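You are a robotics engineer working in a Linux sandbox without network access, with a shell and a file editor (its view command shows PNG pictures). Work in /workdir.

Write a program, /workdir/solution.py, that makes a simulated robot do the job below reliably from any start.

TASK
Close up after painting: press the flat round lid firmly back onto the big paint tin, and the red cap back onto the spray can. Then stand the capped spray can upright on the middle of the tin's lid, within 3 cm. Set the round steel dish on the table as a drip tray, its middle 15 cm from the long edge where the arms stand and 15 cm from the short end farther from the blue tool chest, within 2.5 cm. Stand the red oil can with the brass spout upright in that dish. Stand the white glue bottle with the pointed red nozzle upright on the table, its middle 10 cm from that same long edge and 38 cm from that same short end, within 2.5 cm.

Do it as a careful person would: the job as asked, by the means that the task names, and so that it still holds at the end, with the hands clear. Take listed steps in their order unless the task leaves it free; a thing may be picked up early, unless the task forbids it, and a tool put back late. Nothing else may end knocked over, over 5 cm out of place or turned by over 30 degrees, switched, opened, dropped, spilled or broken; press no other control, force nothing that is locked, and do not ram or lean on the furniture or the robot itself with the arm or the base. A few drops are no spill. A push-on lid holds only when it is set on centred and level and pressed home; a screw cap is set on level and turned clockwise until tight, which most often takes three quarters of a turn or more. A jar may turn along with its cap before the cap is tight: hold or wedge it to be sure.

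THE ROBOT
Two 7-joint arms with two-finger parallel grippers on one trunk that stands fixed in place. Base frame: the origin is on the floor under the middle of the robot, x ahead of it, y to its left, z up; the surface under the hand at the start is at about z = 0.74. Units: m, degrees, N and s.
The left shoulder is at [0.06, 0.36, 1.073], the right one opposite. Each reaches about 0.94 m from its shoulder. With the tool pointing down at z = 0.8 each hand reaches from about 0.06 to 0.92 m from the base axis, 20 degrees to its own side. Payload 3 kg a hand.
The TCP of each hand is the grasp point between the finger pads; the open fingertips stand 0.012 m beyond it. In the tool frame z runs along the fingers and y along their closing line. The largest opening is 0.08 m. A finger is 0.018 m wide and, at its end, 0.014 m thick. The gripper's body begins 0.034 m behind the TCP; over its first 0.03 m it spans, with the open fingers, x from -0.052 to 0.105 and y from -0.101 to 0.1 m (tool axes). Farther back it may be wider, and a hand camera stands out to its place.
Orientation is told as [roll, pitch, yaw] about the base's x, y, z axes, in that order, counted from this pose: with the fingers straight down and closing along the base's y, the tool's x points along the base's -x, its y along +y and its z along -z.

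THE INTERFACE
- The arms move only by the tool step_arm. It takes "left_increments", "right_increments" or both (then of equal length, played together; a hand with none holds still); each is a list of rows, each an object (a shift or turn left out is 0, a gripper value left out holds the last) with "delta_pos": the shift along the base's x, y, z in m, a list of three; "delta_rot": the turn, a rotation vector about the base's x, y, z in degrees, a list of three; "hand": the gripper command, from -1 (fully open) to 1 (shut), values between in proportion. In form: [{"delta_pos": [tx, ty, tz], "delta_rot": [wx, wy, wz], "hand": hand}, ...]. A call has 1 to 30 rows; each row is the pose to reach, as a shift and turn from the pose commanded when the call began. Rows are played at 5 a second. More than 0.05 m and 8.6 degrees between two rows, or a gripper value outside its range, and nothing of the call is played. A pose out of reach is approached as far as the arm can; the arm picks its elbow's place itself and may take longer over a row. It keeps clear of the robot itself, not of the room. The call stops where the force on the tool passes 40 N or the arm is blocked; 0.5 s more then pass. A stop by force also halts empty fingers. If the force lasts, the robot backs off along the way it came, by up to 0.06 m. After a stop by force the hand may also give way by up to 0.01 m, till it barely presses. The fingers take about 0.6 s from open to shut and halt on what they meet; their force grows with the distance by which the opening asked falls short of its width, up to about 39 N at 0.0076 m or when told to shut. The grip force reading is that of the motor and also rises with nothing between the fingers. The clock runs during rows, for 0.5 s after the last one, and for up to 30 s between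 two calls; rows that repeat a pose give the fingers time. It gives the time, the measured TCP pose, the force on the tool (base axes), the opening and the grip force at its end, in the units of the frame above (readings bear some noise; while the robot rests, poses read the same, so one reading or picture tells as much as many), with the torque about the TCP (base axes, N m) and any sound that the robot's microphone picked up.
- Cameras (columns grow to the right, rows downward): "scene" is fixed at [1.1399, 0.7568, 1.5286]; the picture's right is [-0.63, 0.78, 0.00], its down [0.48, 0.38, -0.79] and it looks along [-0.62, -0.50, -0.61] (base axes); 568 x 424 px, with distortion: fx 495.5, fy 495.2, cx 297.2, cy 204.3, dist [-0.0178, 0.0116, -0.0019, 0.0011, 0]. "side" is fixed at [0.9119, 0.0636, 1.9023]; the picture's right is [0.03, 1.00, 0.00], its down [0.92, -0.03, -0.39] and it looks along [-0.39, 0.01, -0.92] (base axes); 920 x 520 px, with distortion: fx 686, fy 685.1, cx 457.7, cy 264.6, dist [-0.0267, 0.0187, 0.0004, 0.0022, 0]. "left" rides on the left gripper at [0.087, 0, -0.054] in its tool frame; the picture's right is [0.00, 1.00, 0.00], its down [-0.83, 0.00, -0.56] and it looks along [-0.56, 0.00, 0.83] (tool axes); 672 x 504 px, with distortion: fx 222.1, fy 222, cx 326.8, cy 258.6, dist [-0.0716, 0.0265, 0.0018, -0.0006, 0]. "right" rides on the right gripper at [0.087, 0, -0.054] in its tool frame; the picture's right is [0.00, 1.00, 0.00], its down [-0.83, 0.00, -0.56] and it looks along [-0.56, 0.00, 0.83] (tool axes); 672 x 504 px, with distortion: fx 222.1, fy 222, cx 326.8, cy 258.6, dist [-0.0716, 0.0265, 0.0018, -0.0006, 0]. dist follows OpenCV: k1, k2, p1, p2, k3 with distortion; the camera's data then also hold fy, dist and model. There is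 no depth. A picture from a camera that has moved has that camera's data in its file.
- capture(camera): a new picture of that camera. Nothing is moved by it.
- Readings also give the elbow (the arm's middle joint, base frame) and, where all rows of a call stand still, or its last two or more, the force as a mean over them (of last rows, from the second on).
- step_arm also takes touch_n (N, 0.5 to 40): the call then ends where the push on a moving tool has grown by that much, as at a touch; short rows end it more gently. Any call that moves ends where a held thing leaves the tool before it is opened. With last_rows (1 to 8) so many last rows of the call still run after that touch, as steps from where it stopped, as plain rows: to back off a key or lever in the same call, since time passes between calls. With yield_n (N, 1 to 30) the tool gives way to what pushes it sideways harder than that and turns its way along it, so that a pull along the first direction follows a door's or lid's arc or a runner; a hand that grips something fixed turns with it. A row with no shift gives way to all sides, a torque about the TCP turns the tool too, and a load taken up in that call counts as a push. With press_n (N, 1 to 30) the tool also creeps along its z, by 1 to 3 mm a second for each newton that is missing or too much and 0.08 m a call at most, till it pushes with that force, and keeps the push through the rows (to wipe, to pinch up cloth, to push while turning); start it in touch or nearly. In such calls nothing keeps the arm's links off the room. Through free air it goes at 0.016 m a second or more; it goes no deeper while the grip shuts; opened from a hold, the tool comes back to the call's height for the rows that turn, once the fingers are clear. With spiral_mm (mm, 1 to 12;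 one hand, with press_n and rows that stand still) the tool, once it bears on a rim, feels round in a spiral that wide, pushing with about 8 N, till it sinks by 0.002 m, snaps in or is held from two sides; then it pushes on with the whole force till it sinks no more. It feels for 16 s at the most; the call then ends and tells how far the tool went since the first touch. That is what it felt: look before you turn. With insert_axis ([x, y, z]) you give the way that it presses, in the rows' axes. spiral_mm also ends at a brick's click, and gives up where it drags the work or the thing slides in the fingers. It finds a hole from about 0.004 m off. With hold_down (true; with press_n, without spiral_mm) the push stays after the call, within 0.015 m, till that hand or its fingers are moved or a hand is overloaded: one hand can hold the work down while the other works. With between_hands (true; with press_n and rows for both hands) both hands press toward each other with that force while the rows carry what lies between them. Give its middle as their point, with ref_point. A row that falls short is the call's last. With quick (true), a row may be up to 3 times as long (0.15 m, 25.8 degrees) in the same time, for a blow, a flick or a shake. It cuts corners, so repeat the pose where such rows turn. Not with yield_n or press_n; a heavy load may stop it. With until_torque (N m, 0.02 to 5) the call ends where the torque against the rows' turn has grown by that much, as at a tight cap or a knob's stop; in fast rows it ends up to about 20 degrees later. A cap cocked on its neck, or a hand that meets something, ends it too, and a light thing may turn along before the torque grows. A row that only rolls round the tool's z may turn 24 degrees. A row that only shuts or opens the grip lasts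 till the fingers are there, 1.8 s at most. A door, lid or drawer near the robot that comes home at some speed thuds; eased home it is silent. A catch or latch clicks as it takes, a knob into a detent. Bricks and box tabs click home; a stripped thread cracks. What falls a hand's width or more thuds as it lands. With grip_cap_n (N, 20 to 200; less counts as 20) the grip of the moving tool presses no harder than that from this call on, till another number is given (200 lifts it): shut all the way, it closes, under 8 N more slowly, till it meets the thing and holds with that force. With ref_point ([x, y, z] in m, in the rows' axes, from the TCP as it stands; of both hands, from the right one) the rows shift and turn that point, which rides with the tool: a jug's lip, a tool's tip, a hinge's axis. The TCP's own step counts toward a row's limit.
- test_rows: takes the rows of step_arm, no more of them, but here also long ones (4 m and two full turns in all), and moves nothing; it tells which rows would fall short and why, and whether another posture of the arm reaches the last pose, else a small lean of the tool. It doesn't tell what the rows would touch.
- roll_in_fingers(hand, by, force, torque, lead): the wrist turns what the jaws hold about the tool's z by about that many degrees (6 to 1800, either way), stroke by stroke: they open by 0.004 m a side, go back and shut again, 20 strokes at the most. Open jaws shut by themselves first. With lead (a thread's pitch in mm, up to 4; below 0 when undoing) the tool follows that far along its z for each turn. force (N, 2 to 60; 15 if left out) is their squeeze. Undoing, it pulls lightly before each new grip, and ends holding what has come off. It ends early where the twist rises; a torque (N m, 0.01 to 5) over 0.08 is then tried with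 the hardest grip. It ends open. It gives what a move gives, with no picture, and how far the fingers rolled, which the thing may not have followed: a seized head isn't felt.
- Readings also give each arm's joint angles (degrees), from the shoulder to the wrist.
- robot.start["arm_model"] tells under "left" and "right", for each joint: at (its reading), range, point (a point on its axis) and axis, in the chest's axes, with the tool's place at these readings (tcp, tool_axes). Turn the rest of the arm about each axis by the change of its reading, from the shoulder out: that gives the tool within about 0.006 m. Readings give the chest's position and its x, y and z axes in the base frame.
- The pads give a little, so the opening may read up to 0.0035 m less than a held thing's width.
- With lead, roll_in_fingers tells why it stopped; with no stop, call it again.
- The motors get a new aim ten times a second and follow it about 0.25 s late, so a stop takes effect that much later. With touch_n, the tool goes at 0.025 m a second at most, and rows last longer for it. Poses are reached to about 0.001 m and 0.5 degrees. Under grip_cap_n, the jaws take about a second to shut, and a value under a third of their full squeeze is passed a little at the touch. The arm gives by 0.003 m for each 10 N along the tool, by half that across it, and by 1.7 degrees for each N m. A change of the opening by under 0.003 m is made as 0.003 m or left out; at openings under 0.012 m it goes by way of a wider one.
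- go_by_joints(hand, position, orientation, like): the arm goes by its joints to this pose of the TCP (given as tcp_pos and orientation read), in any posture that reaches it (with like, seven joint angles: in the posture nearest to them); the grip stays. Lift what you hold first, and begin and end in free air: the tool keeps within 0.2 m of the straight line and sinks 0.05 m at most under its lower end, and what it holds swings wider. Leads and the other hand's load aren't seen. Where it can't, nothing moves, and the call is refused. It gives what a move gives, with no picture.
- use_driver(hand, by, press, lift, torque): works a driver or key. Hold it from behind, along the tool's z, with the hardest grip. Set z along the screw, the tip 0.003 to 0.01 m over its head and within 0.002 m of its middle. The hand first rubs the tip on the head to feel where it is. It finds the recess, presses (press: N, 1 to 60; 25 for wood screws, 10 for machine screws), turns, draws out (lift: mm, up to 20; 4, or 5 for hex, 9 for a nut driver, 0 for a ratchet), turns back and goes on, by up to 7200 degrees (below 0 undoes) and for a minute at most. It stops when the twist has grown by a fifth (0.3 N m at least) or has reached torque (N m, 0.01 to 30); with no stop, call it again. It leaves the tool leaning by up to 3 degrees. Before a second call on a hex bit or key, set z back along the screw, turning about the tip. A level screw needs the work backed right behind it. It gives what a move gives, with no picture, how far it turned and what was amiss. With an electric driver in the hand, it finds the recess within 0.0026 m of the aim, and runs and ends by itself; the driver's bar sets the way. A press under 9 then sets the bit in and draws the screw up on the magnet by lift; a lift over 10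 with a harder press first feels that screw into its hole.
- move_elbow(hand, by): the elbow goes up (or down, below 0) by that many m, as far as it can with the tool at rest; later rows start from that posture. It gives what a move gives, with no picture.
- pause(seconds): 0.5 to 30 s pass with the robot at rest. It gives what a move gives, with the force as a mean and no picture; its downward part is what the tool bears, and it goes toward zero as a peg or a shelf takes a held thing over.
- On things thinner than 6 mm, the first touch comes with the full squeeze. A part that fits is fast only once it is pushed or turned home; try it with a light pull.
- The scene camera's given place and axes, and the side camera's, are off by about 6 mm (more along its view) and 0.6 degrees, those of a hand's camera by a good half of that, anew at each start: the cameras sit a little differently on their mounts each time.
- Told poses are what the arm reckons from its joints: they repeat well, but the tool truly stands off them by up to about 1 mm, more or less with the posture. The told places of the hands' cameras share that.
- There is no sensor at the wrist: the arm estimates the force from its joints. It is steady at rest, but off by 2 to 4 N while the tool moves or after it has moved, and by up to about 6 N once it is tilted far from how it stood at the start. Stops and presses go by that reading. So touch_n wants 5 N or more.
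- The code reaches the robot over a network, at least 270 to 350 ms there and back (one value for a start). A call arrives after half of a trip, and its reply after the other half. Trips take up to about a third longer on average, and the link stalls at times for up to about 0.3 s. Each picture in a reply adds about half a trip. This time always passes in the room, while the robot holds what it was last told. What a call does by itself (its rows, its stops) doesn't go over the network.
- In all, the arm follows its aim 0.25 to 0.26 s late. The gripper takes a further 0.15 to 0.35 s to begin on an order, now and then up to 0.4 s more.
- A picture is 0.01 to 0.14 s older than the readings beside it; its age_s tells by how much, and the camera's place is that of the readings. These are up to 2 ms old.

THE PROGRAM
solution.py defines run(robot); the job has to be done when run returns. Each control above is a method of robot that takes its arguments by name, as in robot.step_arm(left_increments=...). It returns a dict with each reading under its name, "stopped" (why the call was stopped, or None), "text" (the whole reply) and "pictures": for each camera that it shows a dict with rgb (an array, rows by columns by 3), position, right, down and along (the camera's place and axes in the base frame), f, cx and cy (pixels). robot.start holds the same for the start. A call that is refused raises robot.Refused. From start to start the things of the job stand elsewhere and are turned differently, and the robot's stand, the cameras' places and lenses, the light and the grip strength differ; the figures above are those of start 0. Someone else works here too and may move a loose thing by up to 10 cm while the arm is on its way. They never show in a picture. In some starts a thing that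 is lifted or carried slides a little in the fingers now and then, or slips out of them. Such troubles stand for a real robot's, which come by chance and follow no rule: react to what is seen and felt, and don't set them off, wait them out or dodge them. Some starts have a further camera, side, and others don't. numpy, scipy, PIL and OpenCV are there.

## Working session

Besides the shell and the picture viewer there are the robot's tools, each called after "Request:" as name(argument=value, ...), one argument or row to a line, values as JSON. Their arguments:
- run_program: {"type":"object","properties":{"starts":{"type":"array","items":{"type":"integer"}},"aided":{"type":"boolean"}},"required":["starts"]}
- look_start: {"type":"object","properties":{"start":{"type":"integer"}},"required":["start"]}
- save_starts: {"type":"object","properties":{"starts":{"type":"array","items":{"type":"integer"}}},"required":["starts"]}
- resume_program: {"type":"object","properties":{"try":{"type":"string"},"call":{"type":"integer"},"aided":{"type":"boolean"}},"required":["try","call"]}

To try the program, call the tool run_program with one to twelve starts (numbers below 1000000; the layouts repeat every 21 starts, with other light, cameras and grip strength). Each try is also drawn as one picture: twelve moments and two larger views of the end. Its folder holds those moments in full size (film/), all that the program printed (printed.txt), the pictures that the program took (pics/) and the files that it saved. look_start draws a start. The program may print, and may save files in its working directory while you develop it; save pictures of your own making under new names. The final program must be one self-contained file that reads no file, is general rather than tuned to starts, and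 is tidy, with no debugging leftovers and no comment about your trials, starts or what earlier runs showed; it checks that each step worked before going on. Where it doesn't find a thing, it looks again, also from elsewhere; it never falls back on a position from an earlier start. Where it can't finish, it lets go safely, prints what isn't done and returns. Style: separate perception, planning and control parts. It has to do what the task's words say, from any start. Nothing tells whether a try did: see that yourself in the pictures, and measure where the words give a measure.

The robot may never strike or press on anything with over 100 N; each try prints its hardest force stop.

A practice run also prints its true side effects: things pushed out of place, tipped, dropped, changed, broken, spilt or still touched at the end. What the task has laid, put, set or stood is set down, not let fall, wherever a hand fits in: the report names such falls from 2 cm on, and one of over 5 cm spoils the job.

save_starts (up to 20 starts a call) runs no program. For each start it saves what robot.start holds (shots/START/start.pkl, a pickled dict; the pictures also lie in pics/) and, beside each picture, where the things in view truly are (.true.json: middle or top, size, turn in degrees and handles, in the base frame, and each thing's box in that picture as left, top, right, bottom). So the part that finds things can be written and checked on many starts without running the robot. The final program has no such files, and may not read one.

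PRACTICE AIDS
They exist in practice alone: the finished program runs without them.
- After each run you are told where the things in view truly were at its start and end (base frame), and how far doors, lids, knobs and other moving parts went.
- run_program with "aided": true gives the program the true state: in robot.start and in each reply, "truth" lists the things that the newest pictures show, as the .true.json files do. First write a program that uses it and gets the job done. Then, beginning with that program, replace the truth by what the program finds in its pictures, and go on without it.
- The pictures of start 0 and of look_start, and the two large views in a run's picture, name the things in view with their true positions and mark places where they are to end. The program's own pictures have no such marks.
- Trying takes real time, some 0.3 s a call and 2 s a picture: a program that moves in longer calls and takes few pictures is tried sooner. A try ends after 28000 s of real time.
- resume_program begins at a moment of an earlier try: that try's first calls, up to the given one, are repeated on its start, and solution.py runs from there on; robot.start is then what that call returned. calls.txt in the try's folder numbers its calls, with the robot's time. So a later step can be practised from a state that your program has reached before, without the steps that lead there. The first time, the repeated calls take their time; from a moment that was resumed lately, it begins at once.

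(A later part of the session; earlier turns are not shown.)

```bash
cd /workdir/dev && sed -n 1,420p src/b_see.py
```

```text
# ======================================================================================
# Perception
# ======================================================================================

TINTS = ("red", "sage", "green", "brass")

# What each thing looks like: profiles turned about its axis, from the foot up and round the top.
# A row is (radius, height, colour of the band up to the next row), in mm. Colours outside TINTS
# say only where there is an edge. Each profile comes with the share to which it is flattened.
TIN_WALL = [(73.5, 3, "label"), (73.5, 125, "?"), (73.5, 139, "green"), (73.7, 151.5, "steel"), (74.3, 155.5, "steel")]
CAN_WALL = [(0, 4, "steel"), (32, 4, "label"), (32, 120, "?"), (32, 131, "red"), (32, 144.5, "steel")]
PROFILES = {
    "tin": [(1, TIN_WALL + [(67.7, 155, "steel"), (68, 134, "sage"), (0, 134, "")])],
    "lid": [(1, [(72.5, 1, "steel"), (71.5, 3, "steel"), (64, 2.5, "face"), (22.5, 2, "sage"), (0, 2, "")])],
    "closed tin": [(1, TIN_WALL + [(71.5, 160.5, "steel"), (64, 160, "face"), (22.5, 159.5, "sage"), (0, 159.5, "")])],
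    "cap": [(1, [(0, 0, "red"), (32.3, 0, "red"), (32, 47.5, "red"), (29.2, 51, "red"), (0, 51, "")])],
    "can": [(1, CAN_WALL + [(31.7, 147, "steel"), (23, 161, "steel"), (15, 166, "steel"), (7.5, 166, "steel"),
                            (7.5, 178.5, "steel"), (0, 178.5, "")])],
    "capped can": [(1, CAN_WALL[:4] + [(32.3, 148, "red"), (32, 195.5, "red"), (29.2, 199, "red"), (0, 199, "")])],
    "dish": [(1, [(62.5, 6, "steel"), (73.5, 38, "steel"), (75, 41, "steel"), (71.7, 41, "steel"),
                  (63, 11, "floor"), (0, 11, "")])],
    "oil": [(1, [(0, 1, "red"), (38.3, 1, "red"), (38.3, 68, "red"), (19, 98, "brass"), (20, 99, "brass"),
                 (19.5, 110, "brass"), (8.5, 114, "brass"), (8, 130, "")])],
    "glue": [(0.64, [(33.3, 2.5, "white"), (33.5, 13, "label"), (33.7, 84, "white"), (34, 95, "white"), (17.5, 125, "?"), (14, 130, "")]),
             (1, [(14.3, 133, "red"), (14, 148.5, "red"), (7, 150, "red"), (3, 175, "")])],
}
SPOUT_RADIUS = 0.004
TINT_AXES = np.array([(2, -1, -1), (-5, 9, -4), (-4, 7, -3), (2, 1, -3)])
TINT_WEIGHT = {"tin": 1, "lid": 6, "closed tin": 4, "cap": 1, "can": 3, "capped can": 2, "dish": 1, "oil": 1, "glue": 4}
# The least likeness that counts as seeing a thing.
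FAIR_LIKENESS = {"tin": 0.36, "lid": 0.45, "closed tin": 0.36, "cap": 0.55, "can": 0.33, "capped can": 0.42,
                 "dish": 0.42, "oil": 0.35, "glue": 0.33}

MAP_LOW, MAP_HIGH, MAP_STEP = np.array([0.1, -1.7]), np.array([1.7, 1.7]), 0.004
REACH = 1.0

# How far a fit may shift (x, y, z) and turn (radians about x, y, z) what it fits.
STANDING = (0.02, 0.02, 1e-6, 1e-6, 1e-6, 0.3)
LOOSE = (0.002, 0.002, 0.002, 0.02, 0.02, 0.02)
MOUNT_PLAY = np.array([0.003, 0.003, 0.004, 0.006, 0.006, 0.006])


def ramp(value, low, high):
    return np.clip((value - low) / (high - low), 0, 1)


def sample(image, pixels):
    """The image's values at these (column, row) places, interpolated."""
    flat = pixels.reshape(-1, 2).astype(np.float32)
    padded = np.resize(flat, (len(flat) // 1024 + 1, 1024, 2))
    values = cv2.remap(image, padded, None, cv2.INTER_LINEAR, borderMode=cv2.BORDER_REPLICATE)
    return values.reshape(-1, *image.shape[2:])[:len(flat)].reshape(pixels.shape[:-1] + image.shape[2:])


def white_of(rgb):
    """The colour of the lit table: the lightest and coolest of the smooth, nearly grey areas."""
    small = cv2.resize(rgb, None, fx=0.25, fy=0.25, interpolation=cv2.INTER_AREA).astype(np.float32)
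    level = small.max(2)
    rough = cv2.morphologyEx(level, cv2.MORPH_GRADIENT, np.ones((3, 3)))
    plain = (rough < 0.1 * level + 4) & (level < 252) & (small.min(2) > 0.8 * level)
    greys = small[plain] if plain.any() else small.reshape(-1, 3)
    coolness = greys[:, 2] - 0.5 * greys[:, 0]
    return np.median(greys[coolness >= np.percentile(coolness, 80)], axis=0)


@dataclass(eq=False)
class Camera:
    """What is learnt about a camera: its whites, and its shift and turn (radians) on its mount."""
    whites: list = field(default_factory=list)
    offset: np.ndarray = field(default_factory=lambda: np.zeros(6))


class View:
    """One picture: its geometry, its colours, the directions of its edges and what the robot hides."""

    def __init__(self, picture, camera, on_hand, robot_balls):
        self.camera, self.on_hand = camera, on_hand
        self.told_eye = np.array(picture["position"])
        self.told_axes = Rotation.from_matrix([picture[key] for key in ("right", "down", "along")]).as_matrix()
        self.focal = np.array([picture["f"], picture.get("fy", picture["f"])])
        self.centre = np.array([picture["cx"], picture["cy"]])
        self.distortion = picture.get("dist", [0.0] * 5)
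        camera.whites.append(white_of(picture["rgb"]))
        self.colours = cv2.GaussianBlur(picture["rgb"] / np.median(camera.whites, axis=0), (0, 0), 0.7)
        self.colours = self.colours.astype(np.float32)
        self.tints = self.find_tints()
        self.grain = self.find_grain()
        self.clear = self.find_clear(robot_balls)

    def find_tints(self):
        red, green, blue = cv2.split(cv2.GaussianBlur(self.colours, (0, 0), 0.7))
        level = np.maximum(np.maximum(red, green), blue) + 0.05
        warm, yellow = (red - green) / level, (green - blue) / level
        return np.dstack([
            ramp(warm, 0.2, 0.45) * ramp(yellow, 0.2, 0.1),
            ramp(warm, -0.02, -0.07) * ramp(yellow, 0.03, 0.08) * ramp(warm, -0.28, -0.18) * ramp(level, 0.25, 0.4),
            ramp(warm, -0.05, -0.15) * ramp(yellow, 0.05, 0.15),
            ramp(yellow, 0.15, 0.24) * ramp(warm, 0.05, 0.12) * ramp(warm, 0.42, 0.3)])

    def find_grain(self):
        """The edges' direction as a doubled angle, with a length near 1 on a clean edge."""
        across, down = (cv2.Sobel(self.colours, cv2.CV_32F, *order, scale=1 / 8) for order in ((1, 0), (0, 1)))
        xx, xy, yy = (cv2.GaussianBlur((a * b).sum(2), (0, 0), 1.5)
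                      for a, b in ((across, across), (across, down), (down, down)))
        return np.dstack([xx - yy, 2 * xy]) / (xx + yy + 1e-3)[..., None]

    def find_clear(self, robot_balls):
        """How far each pixel sees before it meets the robot."""
        clear = np.zeros(self.colours.shape[:2], np.float32)
        clear[3:-3, 3:-3] = 10
        if self.on_hand:
            clear[int(self.centre[1] + 0.74 * self.focal[1]):] = 0
        pixels, depths = self.project(robot_balls[:, :3])
        ranges, robot = np.linalg.norm(robot_balls[:, :3] - self.eye, axis=1), clear.copy()
        for ball in np.argsort(-ranges):
            if depths[ball] > 1.5 * robot_balls[ball, 3] and pixels[ball, 0] > -1e3:
                radius = self.focal[0] * robot_balls[ball, 3] * ranges[ball] / depths[ball] ** 2
                cv2.circle(robot, tuple(map(int, pixels[ball])), int(radius) + 4, ranges[ball], cv2.FILLED)
        return np.minimum(clear, robot)

    @property
    def eye(self):
        return self.told_eye + self.camera.offset[:3] @ self.told_axes

    def project(self, points):
        """Pixels and depths; what lies behind the camera or far outside its view lands far off."""
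        axes = Rotation.from_rotvec(-self.camera.offset[3:]).as_matrix() @ self.told_axes
        local = (points - self.eye) @ axes.T
        depth = np.maximum(local[..., 2], 1e-3)
        x, y = local[..., 0] / depth, local[..., 1] / depth
        k1, k2, p1, p2, k3 = self.distortion
        r2 = x * x + y * y
        scale = 1 + r2 * (k1 + r2 * (k2 + r2 * k3)) + 2 * (p1 * y + p2 * x)
        pixels = np.stack([x * scale + p2 * r2, y * scale + p1 * r2], axis=-1) * self.focal + self.centre
        pixels[r2 > 5] = -1e4
        return pixels, depth

    def sees(self, points, pixels):
        return sample(self.clear, pixels) > np.linalg.norm(points - self.eye, axis=-1)

    def trace(self, points, tangents):
        """For points on edges: pixels, the edges' outward normals, pixels per metre, and which are in view."""
        pixels, depth = self.project(points)
        run = unit(self.project(points + 1e-3 * tangents)[0] - pixels)
        return pixels, run[..., ::-1] * [-1, 1], self.focal[0] / depth, self.sees(points, pixels)

    def edge_evidence(self, pixels, normals, reach, tints):
        """From -1 to 1: how much these look like edges, with the given tint (-1: any) on the inner side."""
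        step = normals * reach[..., None]
        change = sample(self.tints, pixels - step) - sample(self.tints, pixels + step)
        tinted = np.take_along_axis(change, np.maximum(tints, 0)[..., None], axis=-1)[..., 0]
        grain, x, y = sample(self.grain, pixels), normals[..., 0], normals[..., 1]
        return np.where(tints >= 0, tinted, grain[..., 0] * (x * x - y * y) + grain[..., 1] * 2 * x * y)


def band_edges(rows, index, eyes, spacing):
    """The two sides and the two rims of one band of a profile: (points, tangents, seen) for each."""
    def facing(band, rays):
        (r0, z0), (r1, z1) = rows[band][:2], rows[band + 1][:2]
        return (z1 - z0) * ((eyes * rays).sum(-1) - r0) > (r1 - r0) * (eyes[..., 2] - z0)

    (r0, z0, colour), (r1, z1, _) = rows[index:index + 2]
    if z1 - z0 > 0.004:
        count = int(np.ceil(np.hypot(r1 - r0, z1 - z0) / spacing))
        shares = ((np.arange(count) + 0.5) / count)[:, None]
        cosine = (r0 + (r1 - r0) / (z1 - z0) * (eyes[..., 2] - z0)) / (np.hypot(eyes[..., 0], eyes[..., 1]) + 1e-9)
        for side in (1, -1):
            rays = heading(bearing(eyes) + side * np.degrees(np.arccos(np.clip(cosine, -1, 1))))
            slope = (r1 - r0) * rays + (z1 - z0) * UP
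            yield r0 * rays + z0 * UP + shares * slope, side * unit(slope), np.abs(cosine) < 0.95
    for radius, z, neighbour, side in ((r0, z0, index - 1, 1), (r1, z1, index + 1, -1)):
        if radius > 0.005:
            count = max(6, int(2 * np.pi * radius / spacing))
            rays = heading(np.arange(count) * 360 / count)[None]
            seen = facing(index, rays)
            if 0 <= neighbour < len(rows) - 1:
                other = rows[neighbour][2]
                if other == colour or "?" in (colour, other) or (colour not in TINTS and (other in TINTS or side < 0)):
                    seen &= ~facing(neighbour, rays)
            yield radius * rays + z * UP, side * np.cross(UP, rays), seen


def outline(name, eyes, spacing):
    """A thing's edges in its own frame, seen from each of the eyes: points, tangents, tints and which show."""
    pieces = []
    eyes = eyes[:, None]
    for flatness, profile in PROFILES[name]:
        rows, squash = [(r / 1000, z / 1000, colour) for r, z, colour in profile], np.array([1, flatness, 1])
        rim_radius, rim_height, _ = max(reversed(rows), key=lambda row: row[1])
        for index, (_, z, colour) in enumerate(rows[:-1]):
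            for points, tangents, seen in band_edges(rows, index, eyes / squash, spacing):
                if max(row[1] for row in rows[:index + 1]) == rim_height:
                    share = (rim_height - points[..., 2:]) / np.maximum(eyes[..., 2:] - points[..., 2:], 1e-6)
                    seen = seen & (level_distance(points, share * (points - eyes)) < rim_radius + 0.001 + (share[..., 0] == 0))
                pieces.append((points * squash, tangents * squash, colour, seen))
    if name == "oil":
        line = spread_line(np.c_[SPOUT[:, 0], 0 * SPOUT[:, 0], SPOUT[:, 1]], spacing)
        middles, runs = (line[1:] + line[:-1]) / 2, unit(np.diff(line, axis=0))
        aside = unit(np.cross(runs, eyes - middles))
        pieces += [(middles + side * SPOUT_RADIUS * aside, side * runs, "brass", True) for side in (1, -1)]
    columns = [[], [], [], []]
    for points, tangents, colour, seen in pieces:
        shape = (len(eyes), points.shape[-2])
        tint = TINTS.index(colour) if colour in TINTS else -1
        for column, value, tail in zip(columns, (points, tangents, tint, seen), ((3,), (3,), (), ())):
            column.append(np.broadcast_to(value, shape + tail))
    return [np.concatenate(column, axis=1) for column in columns]


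def spread_line(line, spacing):
    lengths = np.r_[0, np.cumsum(np.linalg.norm(np.diff(line, axis=0), axis=1))]
    stations = np.linspace(0, lengths[-1], 2 + int(lengths[-1] / spacing))
    return np.stack([np.interp(stations, lengths, column) for column in line.T], axis=1)


def hidden(points, eye, things):
    """Which of the points lie behind one of the things, seen from the eye."""
    rays, ranges = unit(points - eye), np.linalg.norm(points - eye, axis=1)
    behind = np.zeros(len(points), bool)
    for a, b, radius in (rod for thing in things for rod in thing.rods()):
        middle, axis, half = (a + b) / 2 - eye, unit(b - a), np.linalg.norm(b - a) / 2
        near = np.flatnonzero((rays @ middle) ** 2 > middle @ middle - half ** 2 - radius ** 2)
        rise, height = rays[near] @ axis + 1e-9, middle @ axis
        slant = np.maximum(1 - rise ** 2, 1e-9)
        closest = (rays[near] @ middle - rise * height) / slant
        chord = np.sqrt(np.maximum(closest ** 2 - (middle @ middle - height ** 2 - radius ** 2) / slant, 0))
        enters = np.maximum(closest - chord, height / rise - half / np.abs(rise))
        leaves = np.minimum(closest + chord, height / rise + half / np.abs(rise))
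        behind[near] |= np.maximum(enters, 0) < np.minimum(leaves, ranges[near] - 0.002)
    return behind


def likeness(views, name, feet, axes, others=(), spacing=0.03, reach=0.005):
    """For each pose of a thing: how well the views show it there (0 to 1), and how many whole outlines' worth they see."""
    total, sight = np.zeros((2, len(feet)))
    for view in views:
        points, tangents, tints, seen = outline(name, np.einsum("hi,hij->hj", view.eye - feet, axes), spacing)
        pose = np.nonzero(seen)[0]
        points, tangents = ((part @ axes.transpose(0, 2, 1))[seen] for part in (points, tangents))
        pixels, normals, scale, in_view = view.trace(points + feet[pose], tangents)
        if others:
            in_view &= ~hidden(points + feet[pose], view.eye, others)
        evidence = view.edge_evidence(pixels, normals, np.maximum(reach * scale, 2), tints[seen])
        weights = np.where(tints[seen] >= 0, TINT_WEIGHT[name], 1)
        weights = in_view * weights / np.bincount(pose, weights, len(feet))[pose]
        total += np.bincount(pose, weights * evidence, len(feet))
        sight += np.bincount(pose, weights, len(feet))
    return total / (0.85 * sight + 0.15 * len(views)), sight


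@dataclass(frozen=True, eq=False)
class Edges:
    """Edges found in a view: the thing's own points, the pixels they were seen at, normals and weights."""
    view: View
    name: str
    points: np.ndarray
    pixels: np.ndarray
    normals: np.ndarray
    weights: np.ndarray


def find_edges(view, thing, others, slack):
    """Slide the thing's outline over the picture by up to slack, then snap each point to its edge."""
    points, tangents, tints, seen = (part[0] for part in outline(thing.name, ((view.eye - thing.foot) @ thing.axes)[None], 0.004))
    placed = thing.foot + points @ thing.axes.T
    pixels, normals, scale, in_view = view.trace(placed, tangents @ thing.axes.T)
    seen = seen & in_view
    if seen.any():
        seen[seen] = ~hidden(placed[seen], view.eye, others)
    if seen.sum() < 12:
        return None
    points, pixels, normals, tints = points[seen], pixels[seen], normals[seen], tints[seen]
    doubt, scale = np.hypot(0.8, 0.0007 * scale[seen]), np.median(scale[seen])
    slide, snap = int(2 * slack * scale), int(2 * max(2.0, (0.001 + 0.3 * slack) * scale))
    middle = slide + snap + 4
    lines = pixels[:, None] + normals[:, None] * np.arange(-middle, middle + 1)[:, None] / 2
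    strength = edge_strength(view, lines, tints)
    shifts = np.mgrid[-slide:slide + 1, -slide:slide + 1].reshape(2, -1).T[::1 + 2 * (slide > 12)]
    shifts = shifts[np.linalg.norm(shifts, axis=1) <= slide]
    stations = middle + np.rint(normals @ shifts.T).astype(int)
    support = np.take_along_axis(ndimage.gaussian_filter1d(strength, snap / 2, axis=1), stations, axis=1).sum(0)
    away = (np.arange(2 * middle + 1) - stations[:, np.argmax(support), None]) / snap
    peaks = np.where((strength >= ndimage.maximum_filter1d(strength, 3, axis=1)) & (np.abs(away) <= 1), strength, 0)
    best, rank = np.argmax(peaks * (1 - 0.5 * away ** 2), axis=1), np.arange(len(points))
    before, weights, after = strength[rank, best - 1], peaks[rank, best], strength[rank, best + 1]
    fine = np.clip(0.5 * (after - before) / np.maximum(2 * weights - before - after, 1e-6), -0.5, 0.5)
    return Edges(view, thing.name, points, pixels + normals * (best + fine - middle)[:, None] / 2, normals / doubt[:, None],
                 weights * np.where(tints >= 0, TINT_WEIGHT[thing.name], 1))


def edge_strength(view, lines, tints):
    """Along lines of half-pixel steps that run outward across edges: how much each step is that edge."""
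    def slope(values, blur):
        return ndimage.gaussian_filter1d(values, blur, axis=1, order=1, mode="nearest")

    colours = sample(view.colours, lines)
    contrast = np.tanh(np.linalg.norm(slope(colours, 1), axis=2) / 0.03)
    tint = sample(view.tints, lines)[np.arange(len(lines)), :, np.maximum(tints, 0)]
    chroma = np.einsum("ksc,kc->ks", colours, TINT_AXES[np.maximum(tints, 0)])
    fading = np.tanh(-slope(chroma, 1.5) / 0.2) * ramp(-slope(tint, 4), 0.01, 0.05)
    return np.where(tints[:, None] >= 0, 2 * np.maximum(fading, 0), 0.5 * contrast)


def adjust(found, things, freedoms, cameras=()):
    """Move the things, and the cameras on their mounts, so that the outlines meet the edges found."""
    columns = {key: slice(6 * rank, 6 * rank + 6) for rank, key in enumerate((*freedoms, *cameras))}
    rates, misses, weights = [], [], []
    for edges in found:
        view, thing = edges.view, things[edges.name]
        arms = edges.points @ thing.axes.T
        pixels = view.project(thing.foot + arms + 1e-4 * np.eye(4, 3, -1)[:, None])[0]
        pull = ((pixels[1:] - pixels[0]) * edges.normals).sum(2).T / 1e-4
        rate = np.zeros((len(arms), 6 * len(columns)))
        if edges.name in columns:
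            rate[:, columns[edges.name]] = np.hstack([pull, np.cross(arms, pull)])
        if view.camera in columns:
            swing = np.cross(thing.foot + arms - view.eye, pull)
            rate[:, columns[view.camera]] = -np.hstack([pull @ view.told_axes.T, swing @ view.told_axes.T])
        rates.append(rate)
        misses.append(((edges.pixels - pixels[0]) * edges.normals).sum(1))
        weights.append(edges.weights * 40 / (40 + edges.weights.sum()))
    rates, misses, weights = np.vstack(rates), np.concatenate(misses), np.concatenate(weights)
    stiffness = np.concatenate([*freedoms.values(), *(MOUNT_PLAY for _ in cameras)]) ** -2.0
    bias = np.concatenate([np.zeros(6 * len(freedoms)), *(camera.offset for camera in cameras)])
    change = np.zeros(len(bias))
    for tolerance in (4, 2, 1, 0.7, 0.7):
        weighted = rates.T * weights / (1 + ((misses - rates @ change) / tolerance) ** 2)
        change = np.linalg.solve(weighted @ rates + np.diag(stiffness), weighted @ misses - stiffness * bias)
    for camera in cameras:
        camera.offset = camera.offset + change[columns[camera]]
    for name in freedoms:
        shift, turn = change[columns[name]].reshape(2, 3)
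        things[name] = Thing(name, things[name].foot + shift, turned(np.degrees(turn)) @ things[name].axes)


def fit(views, things, freedoms, cameras=()):
    """Fit the things named in freedoms to the views; changes things in place."""
    for slack in (0.008, 0.004, 0.002, 0.001):
        found = [find_edges(view, things[name], [thing for thing in things.values() if thing.name != name],
                            slack * (1 if view.on_hand or not cameras else 3))
                 for view in views for name in freedoms]
        found = [edges for edges in found if edges is not None]
        if found:
            adjust(found, things, freedoms, cameras)


def lattice(low, high, step):
    """Places on the table's plane, as rows by columns."""
    xs, ys = (np.arange(low[axis], high[axis] + step / 2, step) for axis in (0, 1))
    return np.stack(np.meshgrid(xs, ys, TABLE_Z, indexing="ij"), axis=-1)[:, :, 0]


def best_match(views, name, feet, stances, others=()):
    """Of all the feet, each with all the stances (axes): the pose that the views show best."""
    feet, stances = np.repeat(feet, len(stances), axis=0), np.tile(stances, (len(feet), 1, 1))
    scores = np.concatenate([likeness(views, name, feet[first:first + 1000], stances[first:first + 1000], others)[0]
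                             for first in range(0, len(feet), 1000)])
    best = np.argmax(scores)
    return Thing(name, feet[best], stances[best])


def search(views, name, feet, stances, others=()):
    """As best_match; a thing that is not round is then also tried turned about its own axis."""
    thing = best_match(views, name, feet, stances, others)
    if name in ("oil", "glue"):
        around = thing.foot + lattice([-0.004] * 2, [0.004] * 2, 0.004).reshape(-1, 3) * (1 - UP)
        return best_match(views, name, around, thing.axes @ turned(np.outer(np.arange(0, 360, 4), UP)), others)
    return thing


def mosaic(views, measure, things=()):
    """A measure of the colours, laid out over the table's plane and averaged over the views that see each place."""
    places = lattice(MAP_LOW, MAP_HIGH, MAP_STEP)
    total, count = np.zeros((2, *places.shape[:2]))
    for view in views:
        pixels = view.project(places)[0]
        seen = view.sees(places, pixels)
        seen[seen] = ~hidden(places[seen], view.eye, things)
        colours = sample(view.colours, pixels)
        level = colours.max(2)
        total += seen * measure(colours / (level[..., None] + 0.05), level)
        count += seen
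    return total / np.maximum(count, 1)


def find_table(views):
    """The table's near long edge and its short end away from the blue tool chest, or None."""
    places = lattice(MAP_LOW, MAP_HIGH, MAP_STEP).reshape(-1, 3)
    bare = mosaic(views, lambda hue, level: ramp(level * hue.min(2), 0.2, 0.9))
    blue = mosaic(views, lambda hue, level: ramp(hue[..., 2] - hue[..., 1], 0.2, 0.3) * ramp(level, 0.7, 0.55))
    blue = ndimage.gaussian_filter(blue, 0.04 / MAP_STEP)
    slope = np.stack([ndimage.gaussian_filter(bare, 1, order).ravel() for order in ((1, 0), (0, 1))], axis=1)
    steep = np.linalg.norm(slope, axis=1) > 0.03

    def border(way):
        """The line across this way where the bare table begins: the length seen of it, and how far out it lies."""
        rise, stations = np.histogram(places[steep] @ way, 4000, (-2, 2), weights=slope[steep] @ way[:2] * MAP_STEP)
        rise = ndimage.gaussian_filter1d(rise, 4) * 15
        return rise.max(), stations[np.argmax(rise)] + 0.0005

    inward = max(heading(np.arange(-20, 20, 0.1)), key=border)
    ends = [(along, *border(along)) for along in (np.cross(UP, inward), np.cross(inward, UP))]
    along, end_seen, end = max(ends, key=lambda option: places[np.argmax(blue)] @ option[0] - option[2])
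    edge_seen, edge = border(inward)
    if edge_seen < 0.4 or end_seen < 0.15 or blue.max() < 0.05:
        return None
    return Table(edge * inward + end * along + TABLE_Z * UP, inward, along)


def find_clutter(views, table, things):
    """A map of the distance to whatever else lies on the table: what is darker or more coloured than a shadow."""
    places = lattice(MAP_LOW, MAP_HIGH, MAP_STEP)
    marked = mosaic(views, lambda hue, level: (level < 0.3) | (np.ptp(hue, axis=2) > 0.35), things) > 0.45
    marked &= np.minimum(*table.measure(places)) > 0.01
    for thing in things:
        marked &= level_distance(places, thing.foot) > radius_of(thing.name) + 0.012
    return (ndimage.distance_transform_edt(~marked) * MAP_STEP - 0.004).astype(np.float32)


class World:
```

```bash
cd /workdir/dev && sed -n 420,560p src/b_see.py; cat src/d_control.py
```

```text
class World:
    """What is known about the table and the things on it."""

    def __init__(self):
        self.things, self.table, self.clutter = {}, None, None
        self.lost = {}

    def thing(self, name):
        if name not in self.things:
            raise Trouble(f"there is no {name} in sight")
        return self.things[name]

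    def others(self, name):
        return [thing for thing in self.things.values() if thing.name != name]

    def lose(self, name):
        """Forget where a thing is, but note where it was last."""
        self.lost[name] = self.things.pop(name).foot

    def join(self, whole, body, cover):
        self.things[whole] = replace(self.things.pop(body), name=whole)
        del self.things[cover]

    def seat(self, name):
        """Where the foot of this thing belongs on its support."""
        support, height, _ = SEATS[name]
        return self.thing(support).point(0, height)

    def clutter_distance(self, points):
        return sample(self.clutter, (points[..., 1::-1] - MAP_LOW[::-1]) / MAP_STEP)

    def discover(self, views):
        """Find the table and the things, and tune the cameras by them. Returns whether all were found."""
        self.things.clear()
        self.table = find_table(views)
        if self.table is None:
            return False
        middle = self.table.place(0.3, 0.5)
        for name in ("lid", "tin", "oil", "can", "glue", "cap", "dish"):
            self.things[name] = search(views, name, self.standing_places(name, middle, 0.75, 0.008), [np.eye(3)])
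        fit(views, self.things, dict.fromkeys(self.things, STANDING), list(dict.fromkeys(view.camera for view in views)))
        self.lost = {name: middle for name, thing in self.things.items() if self.rate(views, thing)[0] < 1}
        for name in self.lost:
            del self.things[name]
        self.table = find_table(views) or self.table
        self.clutter = find_clutter(views, self.table, self.things.values())
        return not self.lost

    def table_places(self, middle, radius, step):
        places = lattice(middle - radius, middle + radius, step).reshape(-1, 3)
        return places[(np.minimum(*self.table.measure(places)) > 0) & (places[:, 0] < REACH)]

    def standing_places(self, name, middle, radius, step):
        """Where near middle a thing could stand: on a free part of the table, or on its support."""
        feet = self.table_places(middle, radius, step)
        for other in self.others(name):
            apart = level_distance(feet, other.foot)
            support, height, seat_radius = SEATS.get(name, (None, 0, 0))
            seated = (apart < seat_radius) & (other.name == support)
            feet[seated, 2] = other.foot[2] + height
            if other.foot[2] < TABLE_Z + 0.005:
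                feet = feet[seated | (apart > radius_of(name) + radius_of(other.name) - 0.02)]
        return feet

    def note_standing(self, thing):
        """Believe that a thing just let go has settled upright on what is under it."""
        foot = next(iter(self.standing_places(thing.name, thing.foot, 0, 1)), thing.foot)
        self.things[thing.name] = Thing(thing.name, foot, turned(thing.righting) @ thing.axes)

    def rate(self, views, thing):
        """How well the views show the thing (1 or more: it is there), and how much of it they see."""
        score, sight = likeness(views, thing.name, thing.foot[None], thing.axes[None], self.others(thing.name), 0.008, 0.004)
        return score[0] / FAIR_LIKENESS[thing.name], sight[0]

    def refined(self, views, guess, freedom=None):
        """The guess fitted to the views, and its rating."""
        things = {**self.things, guess.name: guess}
        fit(views, things, {guess.name: freedom or (STANDING if guess.tilt < 1 else LOOSE)})
        return things[guess.name], self.rate(views, things[guess.name])[0]

    def adopt(self, options):
        """Believe the best rated of the options, if it is good enough; the first one has the benefit of the doubt."""
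        thing, rating = max(options, key=lambda option: option[1] + 0.15 * (option is options[0]))
        if rating >= 1:
            self.things[thing.name] = thing
            self.lost.pop(thing.name, None)
        return rating >= 1

    def standing_near(self, views, name, middle, radius):
        feet = self.standing_places(name, middle, radius, 0.006)
        return self.refined(views, search(views, name, feet, [np.eye(3)], self.others(name)))

    def refresh(self, views, focus, held=None):
        """Measure the things in focus anew, and follow any other that has been moved. Returns those in focus not seen."""
        unseen = []
        for name in sorted(self.things.keys() - {held}, key=lambda name: (name not in focus, name)):
            thing = self.things[name]
            rating, sight = self.rate(views, thing)
            if name in focus or (rating < 1 and sight > 0.6):
                stay = self.refined(views, thing) if name in focus else (thing, rating)
                if not self.adopt([stay, self.standing_near(views, name, thing.foot, 0.14)]) and name in focus:
                    unseen.append(name)
        return unseen

    def refresh_held(self, views, name, pose):
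        """Measure how a thing sits in the fingers of the tool at this pose."""
        thing, pivot_axis = self.things[name], tool_axes(pose)[:, 1]
        in_hand = thing.relative_to(pose)
        swings = [in_hand.carried_to(swung(pose, pose[:3], angle * pivot_axis)) for angle in range(-60, 61, 3)]
        likeliest = max(swings, key=lambda guess: self.rate(views, guess)[0])
        self.adopt([self.refined(views, guess, LOOSE) for guess in (thing, likeliest)])

    def seek(self, views, name, radius):
        """Look for a lost thing around where it was last, standing or fallen. Returns whether it was found."""
        middle = self.lost[name]
        options = [self.standing_near(views, name, middle, radius)]
        if options[0][1] < 1.3 and name not in ("tin", "closed tin", "lid", "dish"):
            feet = self.table_places(middle, radius, 0.01) + radius_of(name) * PROFILES[name][0][0] * UP
            stances = turned(np.outer(np.arange(0, 360, 10), UP)) @ turned([90, 0, 0])
            options.append(self.refined(views, search(views, name, feet, stances)))
        return self.adopt(options)


# ======================================================================================
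# Control
# ======================================================================================

MAX_ROWS = 30
BRISK, STEADY, GENTLE, CREEP = 0.045, 0.028, 0.012, 0.002  # metres a row
TOUCH_N = 6.0
ARM_GIVE = np.array([0.0002, 0.0002, 0.0004])  # metres a newton


class Slipped(Trouble):
    """What the hand held has left it."""


class Link:
    """The line to the robot: keeps the latest readings, and what was heard."""

    def __init__(self, robot):
        self.robot = robot
        self.readings = robot.start
        self.sounds = []

    def call(self, control, **arguments):
        try:
            reply = getattr(self.robot, control)(**arguments)
        except self.robot.Refused as refusal:
            raise Trouble(f"{control} was refused: {refusal}") from refusal
        if "left_tcp_pos" in reply:
            self.readings = reply
        self.sounds += [line for line in reply["text"].splitlines() if line.startswith("heard")]
        return reply

    def heard(self, sound):
        return any(sound in line for line in self.sounds)

    def picture(self, camera):
        return self.call("capture", camera=camera)["pictures"][camera]


def eased_shares(length, pace):
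    """Shares of a path for successive rows: none longer than pace, and shorter ones at both ends."""
    for count in itertools.count(1):
        rank = np.arange(1, count + 1)
        steps = np.minimum(pace, 0.011 * np.minimum(rank, rank[::-1]) - 0.004)
        if steps.sum() >= length:
            return np.cumsum(steps) / steps.sum()


class Arm:
    """Moves one hand, and keeps track of its commanded pose and of what it holds."""

    def __init__(self, link, hand):
        self.link, self.hand = link, hand
        self.load = None
        self.aim = np.zeros(6)
        self.aim = self.pose

    def reading(self, name):
        return np.array(self.link.readings[f"{self.hand}_{name}"])

    @property
    def gap(self):
        return float(self.reading("finger_gap"))

    @property
    def pose(self):
        """The measured pose, with its yaw counted on from the commanded one."""
        turn = Rotation.from_euler("xyz", self.reading("orientation"), degrees=True).as_matrix()
        return pose_of(self.reading("tcp_pos"), turn @ TOOL_DOWN, self.aim[5])

    def rows(self, poses, gap=None):
        turns = Rotation.from_matrix(tool_axes(poses) @ tool_axes(self.aim).T).as_rotvec(degrees=True)
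        grip = {} if gap is None else {"hand": float(np.clip(1 - 2 * gap / FULL_GAP, -1, 1))}
        return [{"delta_pos": (pose - self.aim)[:3].tolist(), "delta_rot": turn.tolist(), **grip}
                for pose, turn in zip(poses, turns)]

    def settle(self, poses, reply, yielded=False):
        """Note where a call has left the commanded pose."""
        self.aim = poses[len(poses) // 2]
        miss = np.abs(self.pose - poses[-1])
        astray = reply["stopped"] or yielded or miss[:3].max() > 0.004 or miss[3:].max() > 2
        self.aim = self.pose if astray else poses[-1]

    def play(self, poses, gap=None, **options):
        """One call. Returns why it was stopped, or None."""
        reply = self.link.call("step_arm", **{f"{self.hand}_increments": self.rows(poses, gap)}, **options)
        self.settle(poses, reply, "press_n" in options)
        if self.load and "held thing left" in (reply["stopped"] or ""):
            raise Slipped(f"the {self.load.name} left the {self.hand} hand")
        return reply["stopped"]

    def follow(self, waypoints, pace, gap=None, **options):
        """Go along the waypoints in as few calls as will do. Returns why it was stopped, or None."""
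        path = np.vstack([self.aim, waypoints])
        length = path_length(path)[-1]
        sweep = np.abs(np.diff(path[:, 3:], axis=0)).sum()
        calls = next(count for count in itertools.count(1)
                     if len(eased_shares(length / count, pace)) <= MAX_ROWS and min(sweep, length / count / 0.0058) < 170)
        for call in range(calls):
            stopped = self.play(spread(path, (call + eased_shares(length / calls, pace)) / calls), gap, **options)
            if stopped:
                return stopped
        return None

    def move(self, waypoints, pace=None, gap=None):
        """Go through free air; being stopped or falling short is trouble."""
        goal = np.atleast_2d(waypoints)[-1]
        stopped = self.follow(waypoints, pace or (STEADY if self.load else BRISK), gap)
        if stopped:
            raise Trouble(stopped)
        if pose_distance(self.aim, goal) > 0.003:
            stopped = self.follow(goal, GENTLE)
            if stopped or pose_distance(self.aim, goal) > 0.015:
                raise Trouble(stopped or f"the {self.hand} hand fell short of {np.round(goal, 2)}")

    def shift(self, by, pace=None, gap=None):
        self.move(shifted(self.aim, by), pace, gap)

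    def feel(self, goal, pace=CREEP, force=TOUCH_N):
        """Go toward goal until something is touched. Returns whether something was."""
        return bool(self.follow(goal, pace, touch_n=force))

    def set_gap(self, gap):
        self.play(np.array([self.aim]), gap)

    def release(self, gap):
        self.load = None
        self.set_gap(gap)

    def bear_down(self, force, seconds=0.8, slide=np.zeros(3), pace=CREEP):
        """Push straight down with this force, and then slide on while still pushing."""
        shares = np.zeros(round(seconds * 5))
        if slide.any():
            shares = np.r_[shares, eased_shares(np.linalg.norm(slide), pace), 1.0]
        start = self.aim
        for first in range(0, len(shares), MAX_ROWS):
            poses = np.array([shifted(start, share * slide) for share in shares[first:first + MAX_ROWS]])
            if self.play(at_height(poses, self.aim[2]), press_n=force, insert_axis=[0, 0, -1]):
                break

    def press_home(self, forces):
        """From a touch, push straight down with each force in turn until a snap is heard; then ease off."""
        rest, total = self.reading("ft_force") * (1 - UP), np.zeros(3)
        for force in forces:
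            step = (self.reading("ft_force") - rest - force * UP) * ARM_GIVE
            rows = [{"delta_pos": (share * step).tolist()} for share in (*eased_shares(np.linalg.norm(step), CREEP), 1.0)]
            stopped = self.link.call("step_arm", **{f"{self.hand}_increments": rows})["stopped"]
            total = np.zeros(3) if stopped else total + step
            if stopped:
                self.aim = self.pose
            if stopped or self.link.heard("snap"):
                break
        self.aim = shifted(self.aim, total)

    def raise_elbow(self):
        self.settle([self.aim], self.link.call("move_elbow", hand=self.hand, by=0.15))

    def take_posture(self, joints):
        """Stay at this pose, but with the joints as near to these as may be."""
        self.settle([self.aim], self.link.call("go_by_joints", hand=self.hand, position=self.aim[:3].tolist(),
                                               orientation=self.reading("orientation").tolist(), like=joints.tolist()))


def move_together(link, goals):
    """Move several empty hands at once, each straight to its pose."""
    paths = {arm: np.array([arm.aim, goal]) for arm, goal in goals.items()}
    shares = eased_shares(max(path_length(path)[-1] for path in paths.values()), BRISK)
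    for part in np.array_split(shares, -(-len(shares) // 20)):
        poses = {arm: spread(path, part) for arm, path in paths.items()}
        reply = link.call("step_arm", **{f"{arm.hand}_increments": arm.rows(poses[arm]) for arm in poses})
        for arm in poses:
            arm.settle(poses[arm], reply)
        if reply["stopped"]:
            raise Trouble(reply["stopped"])
```

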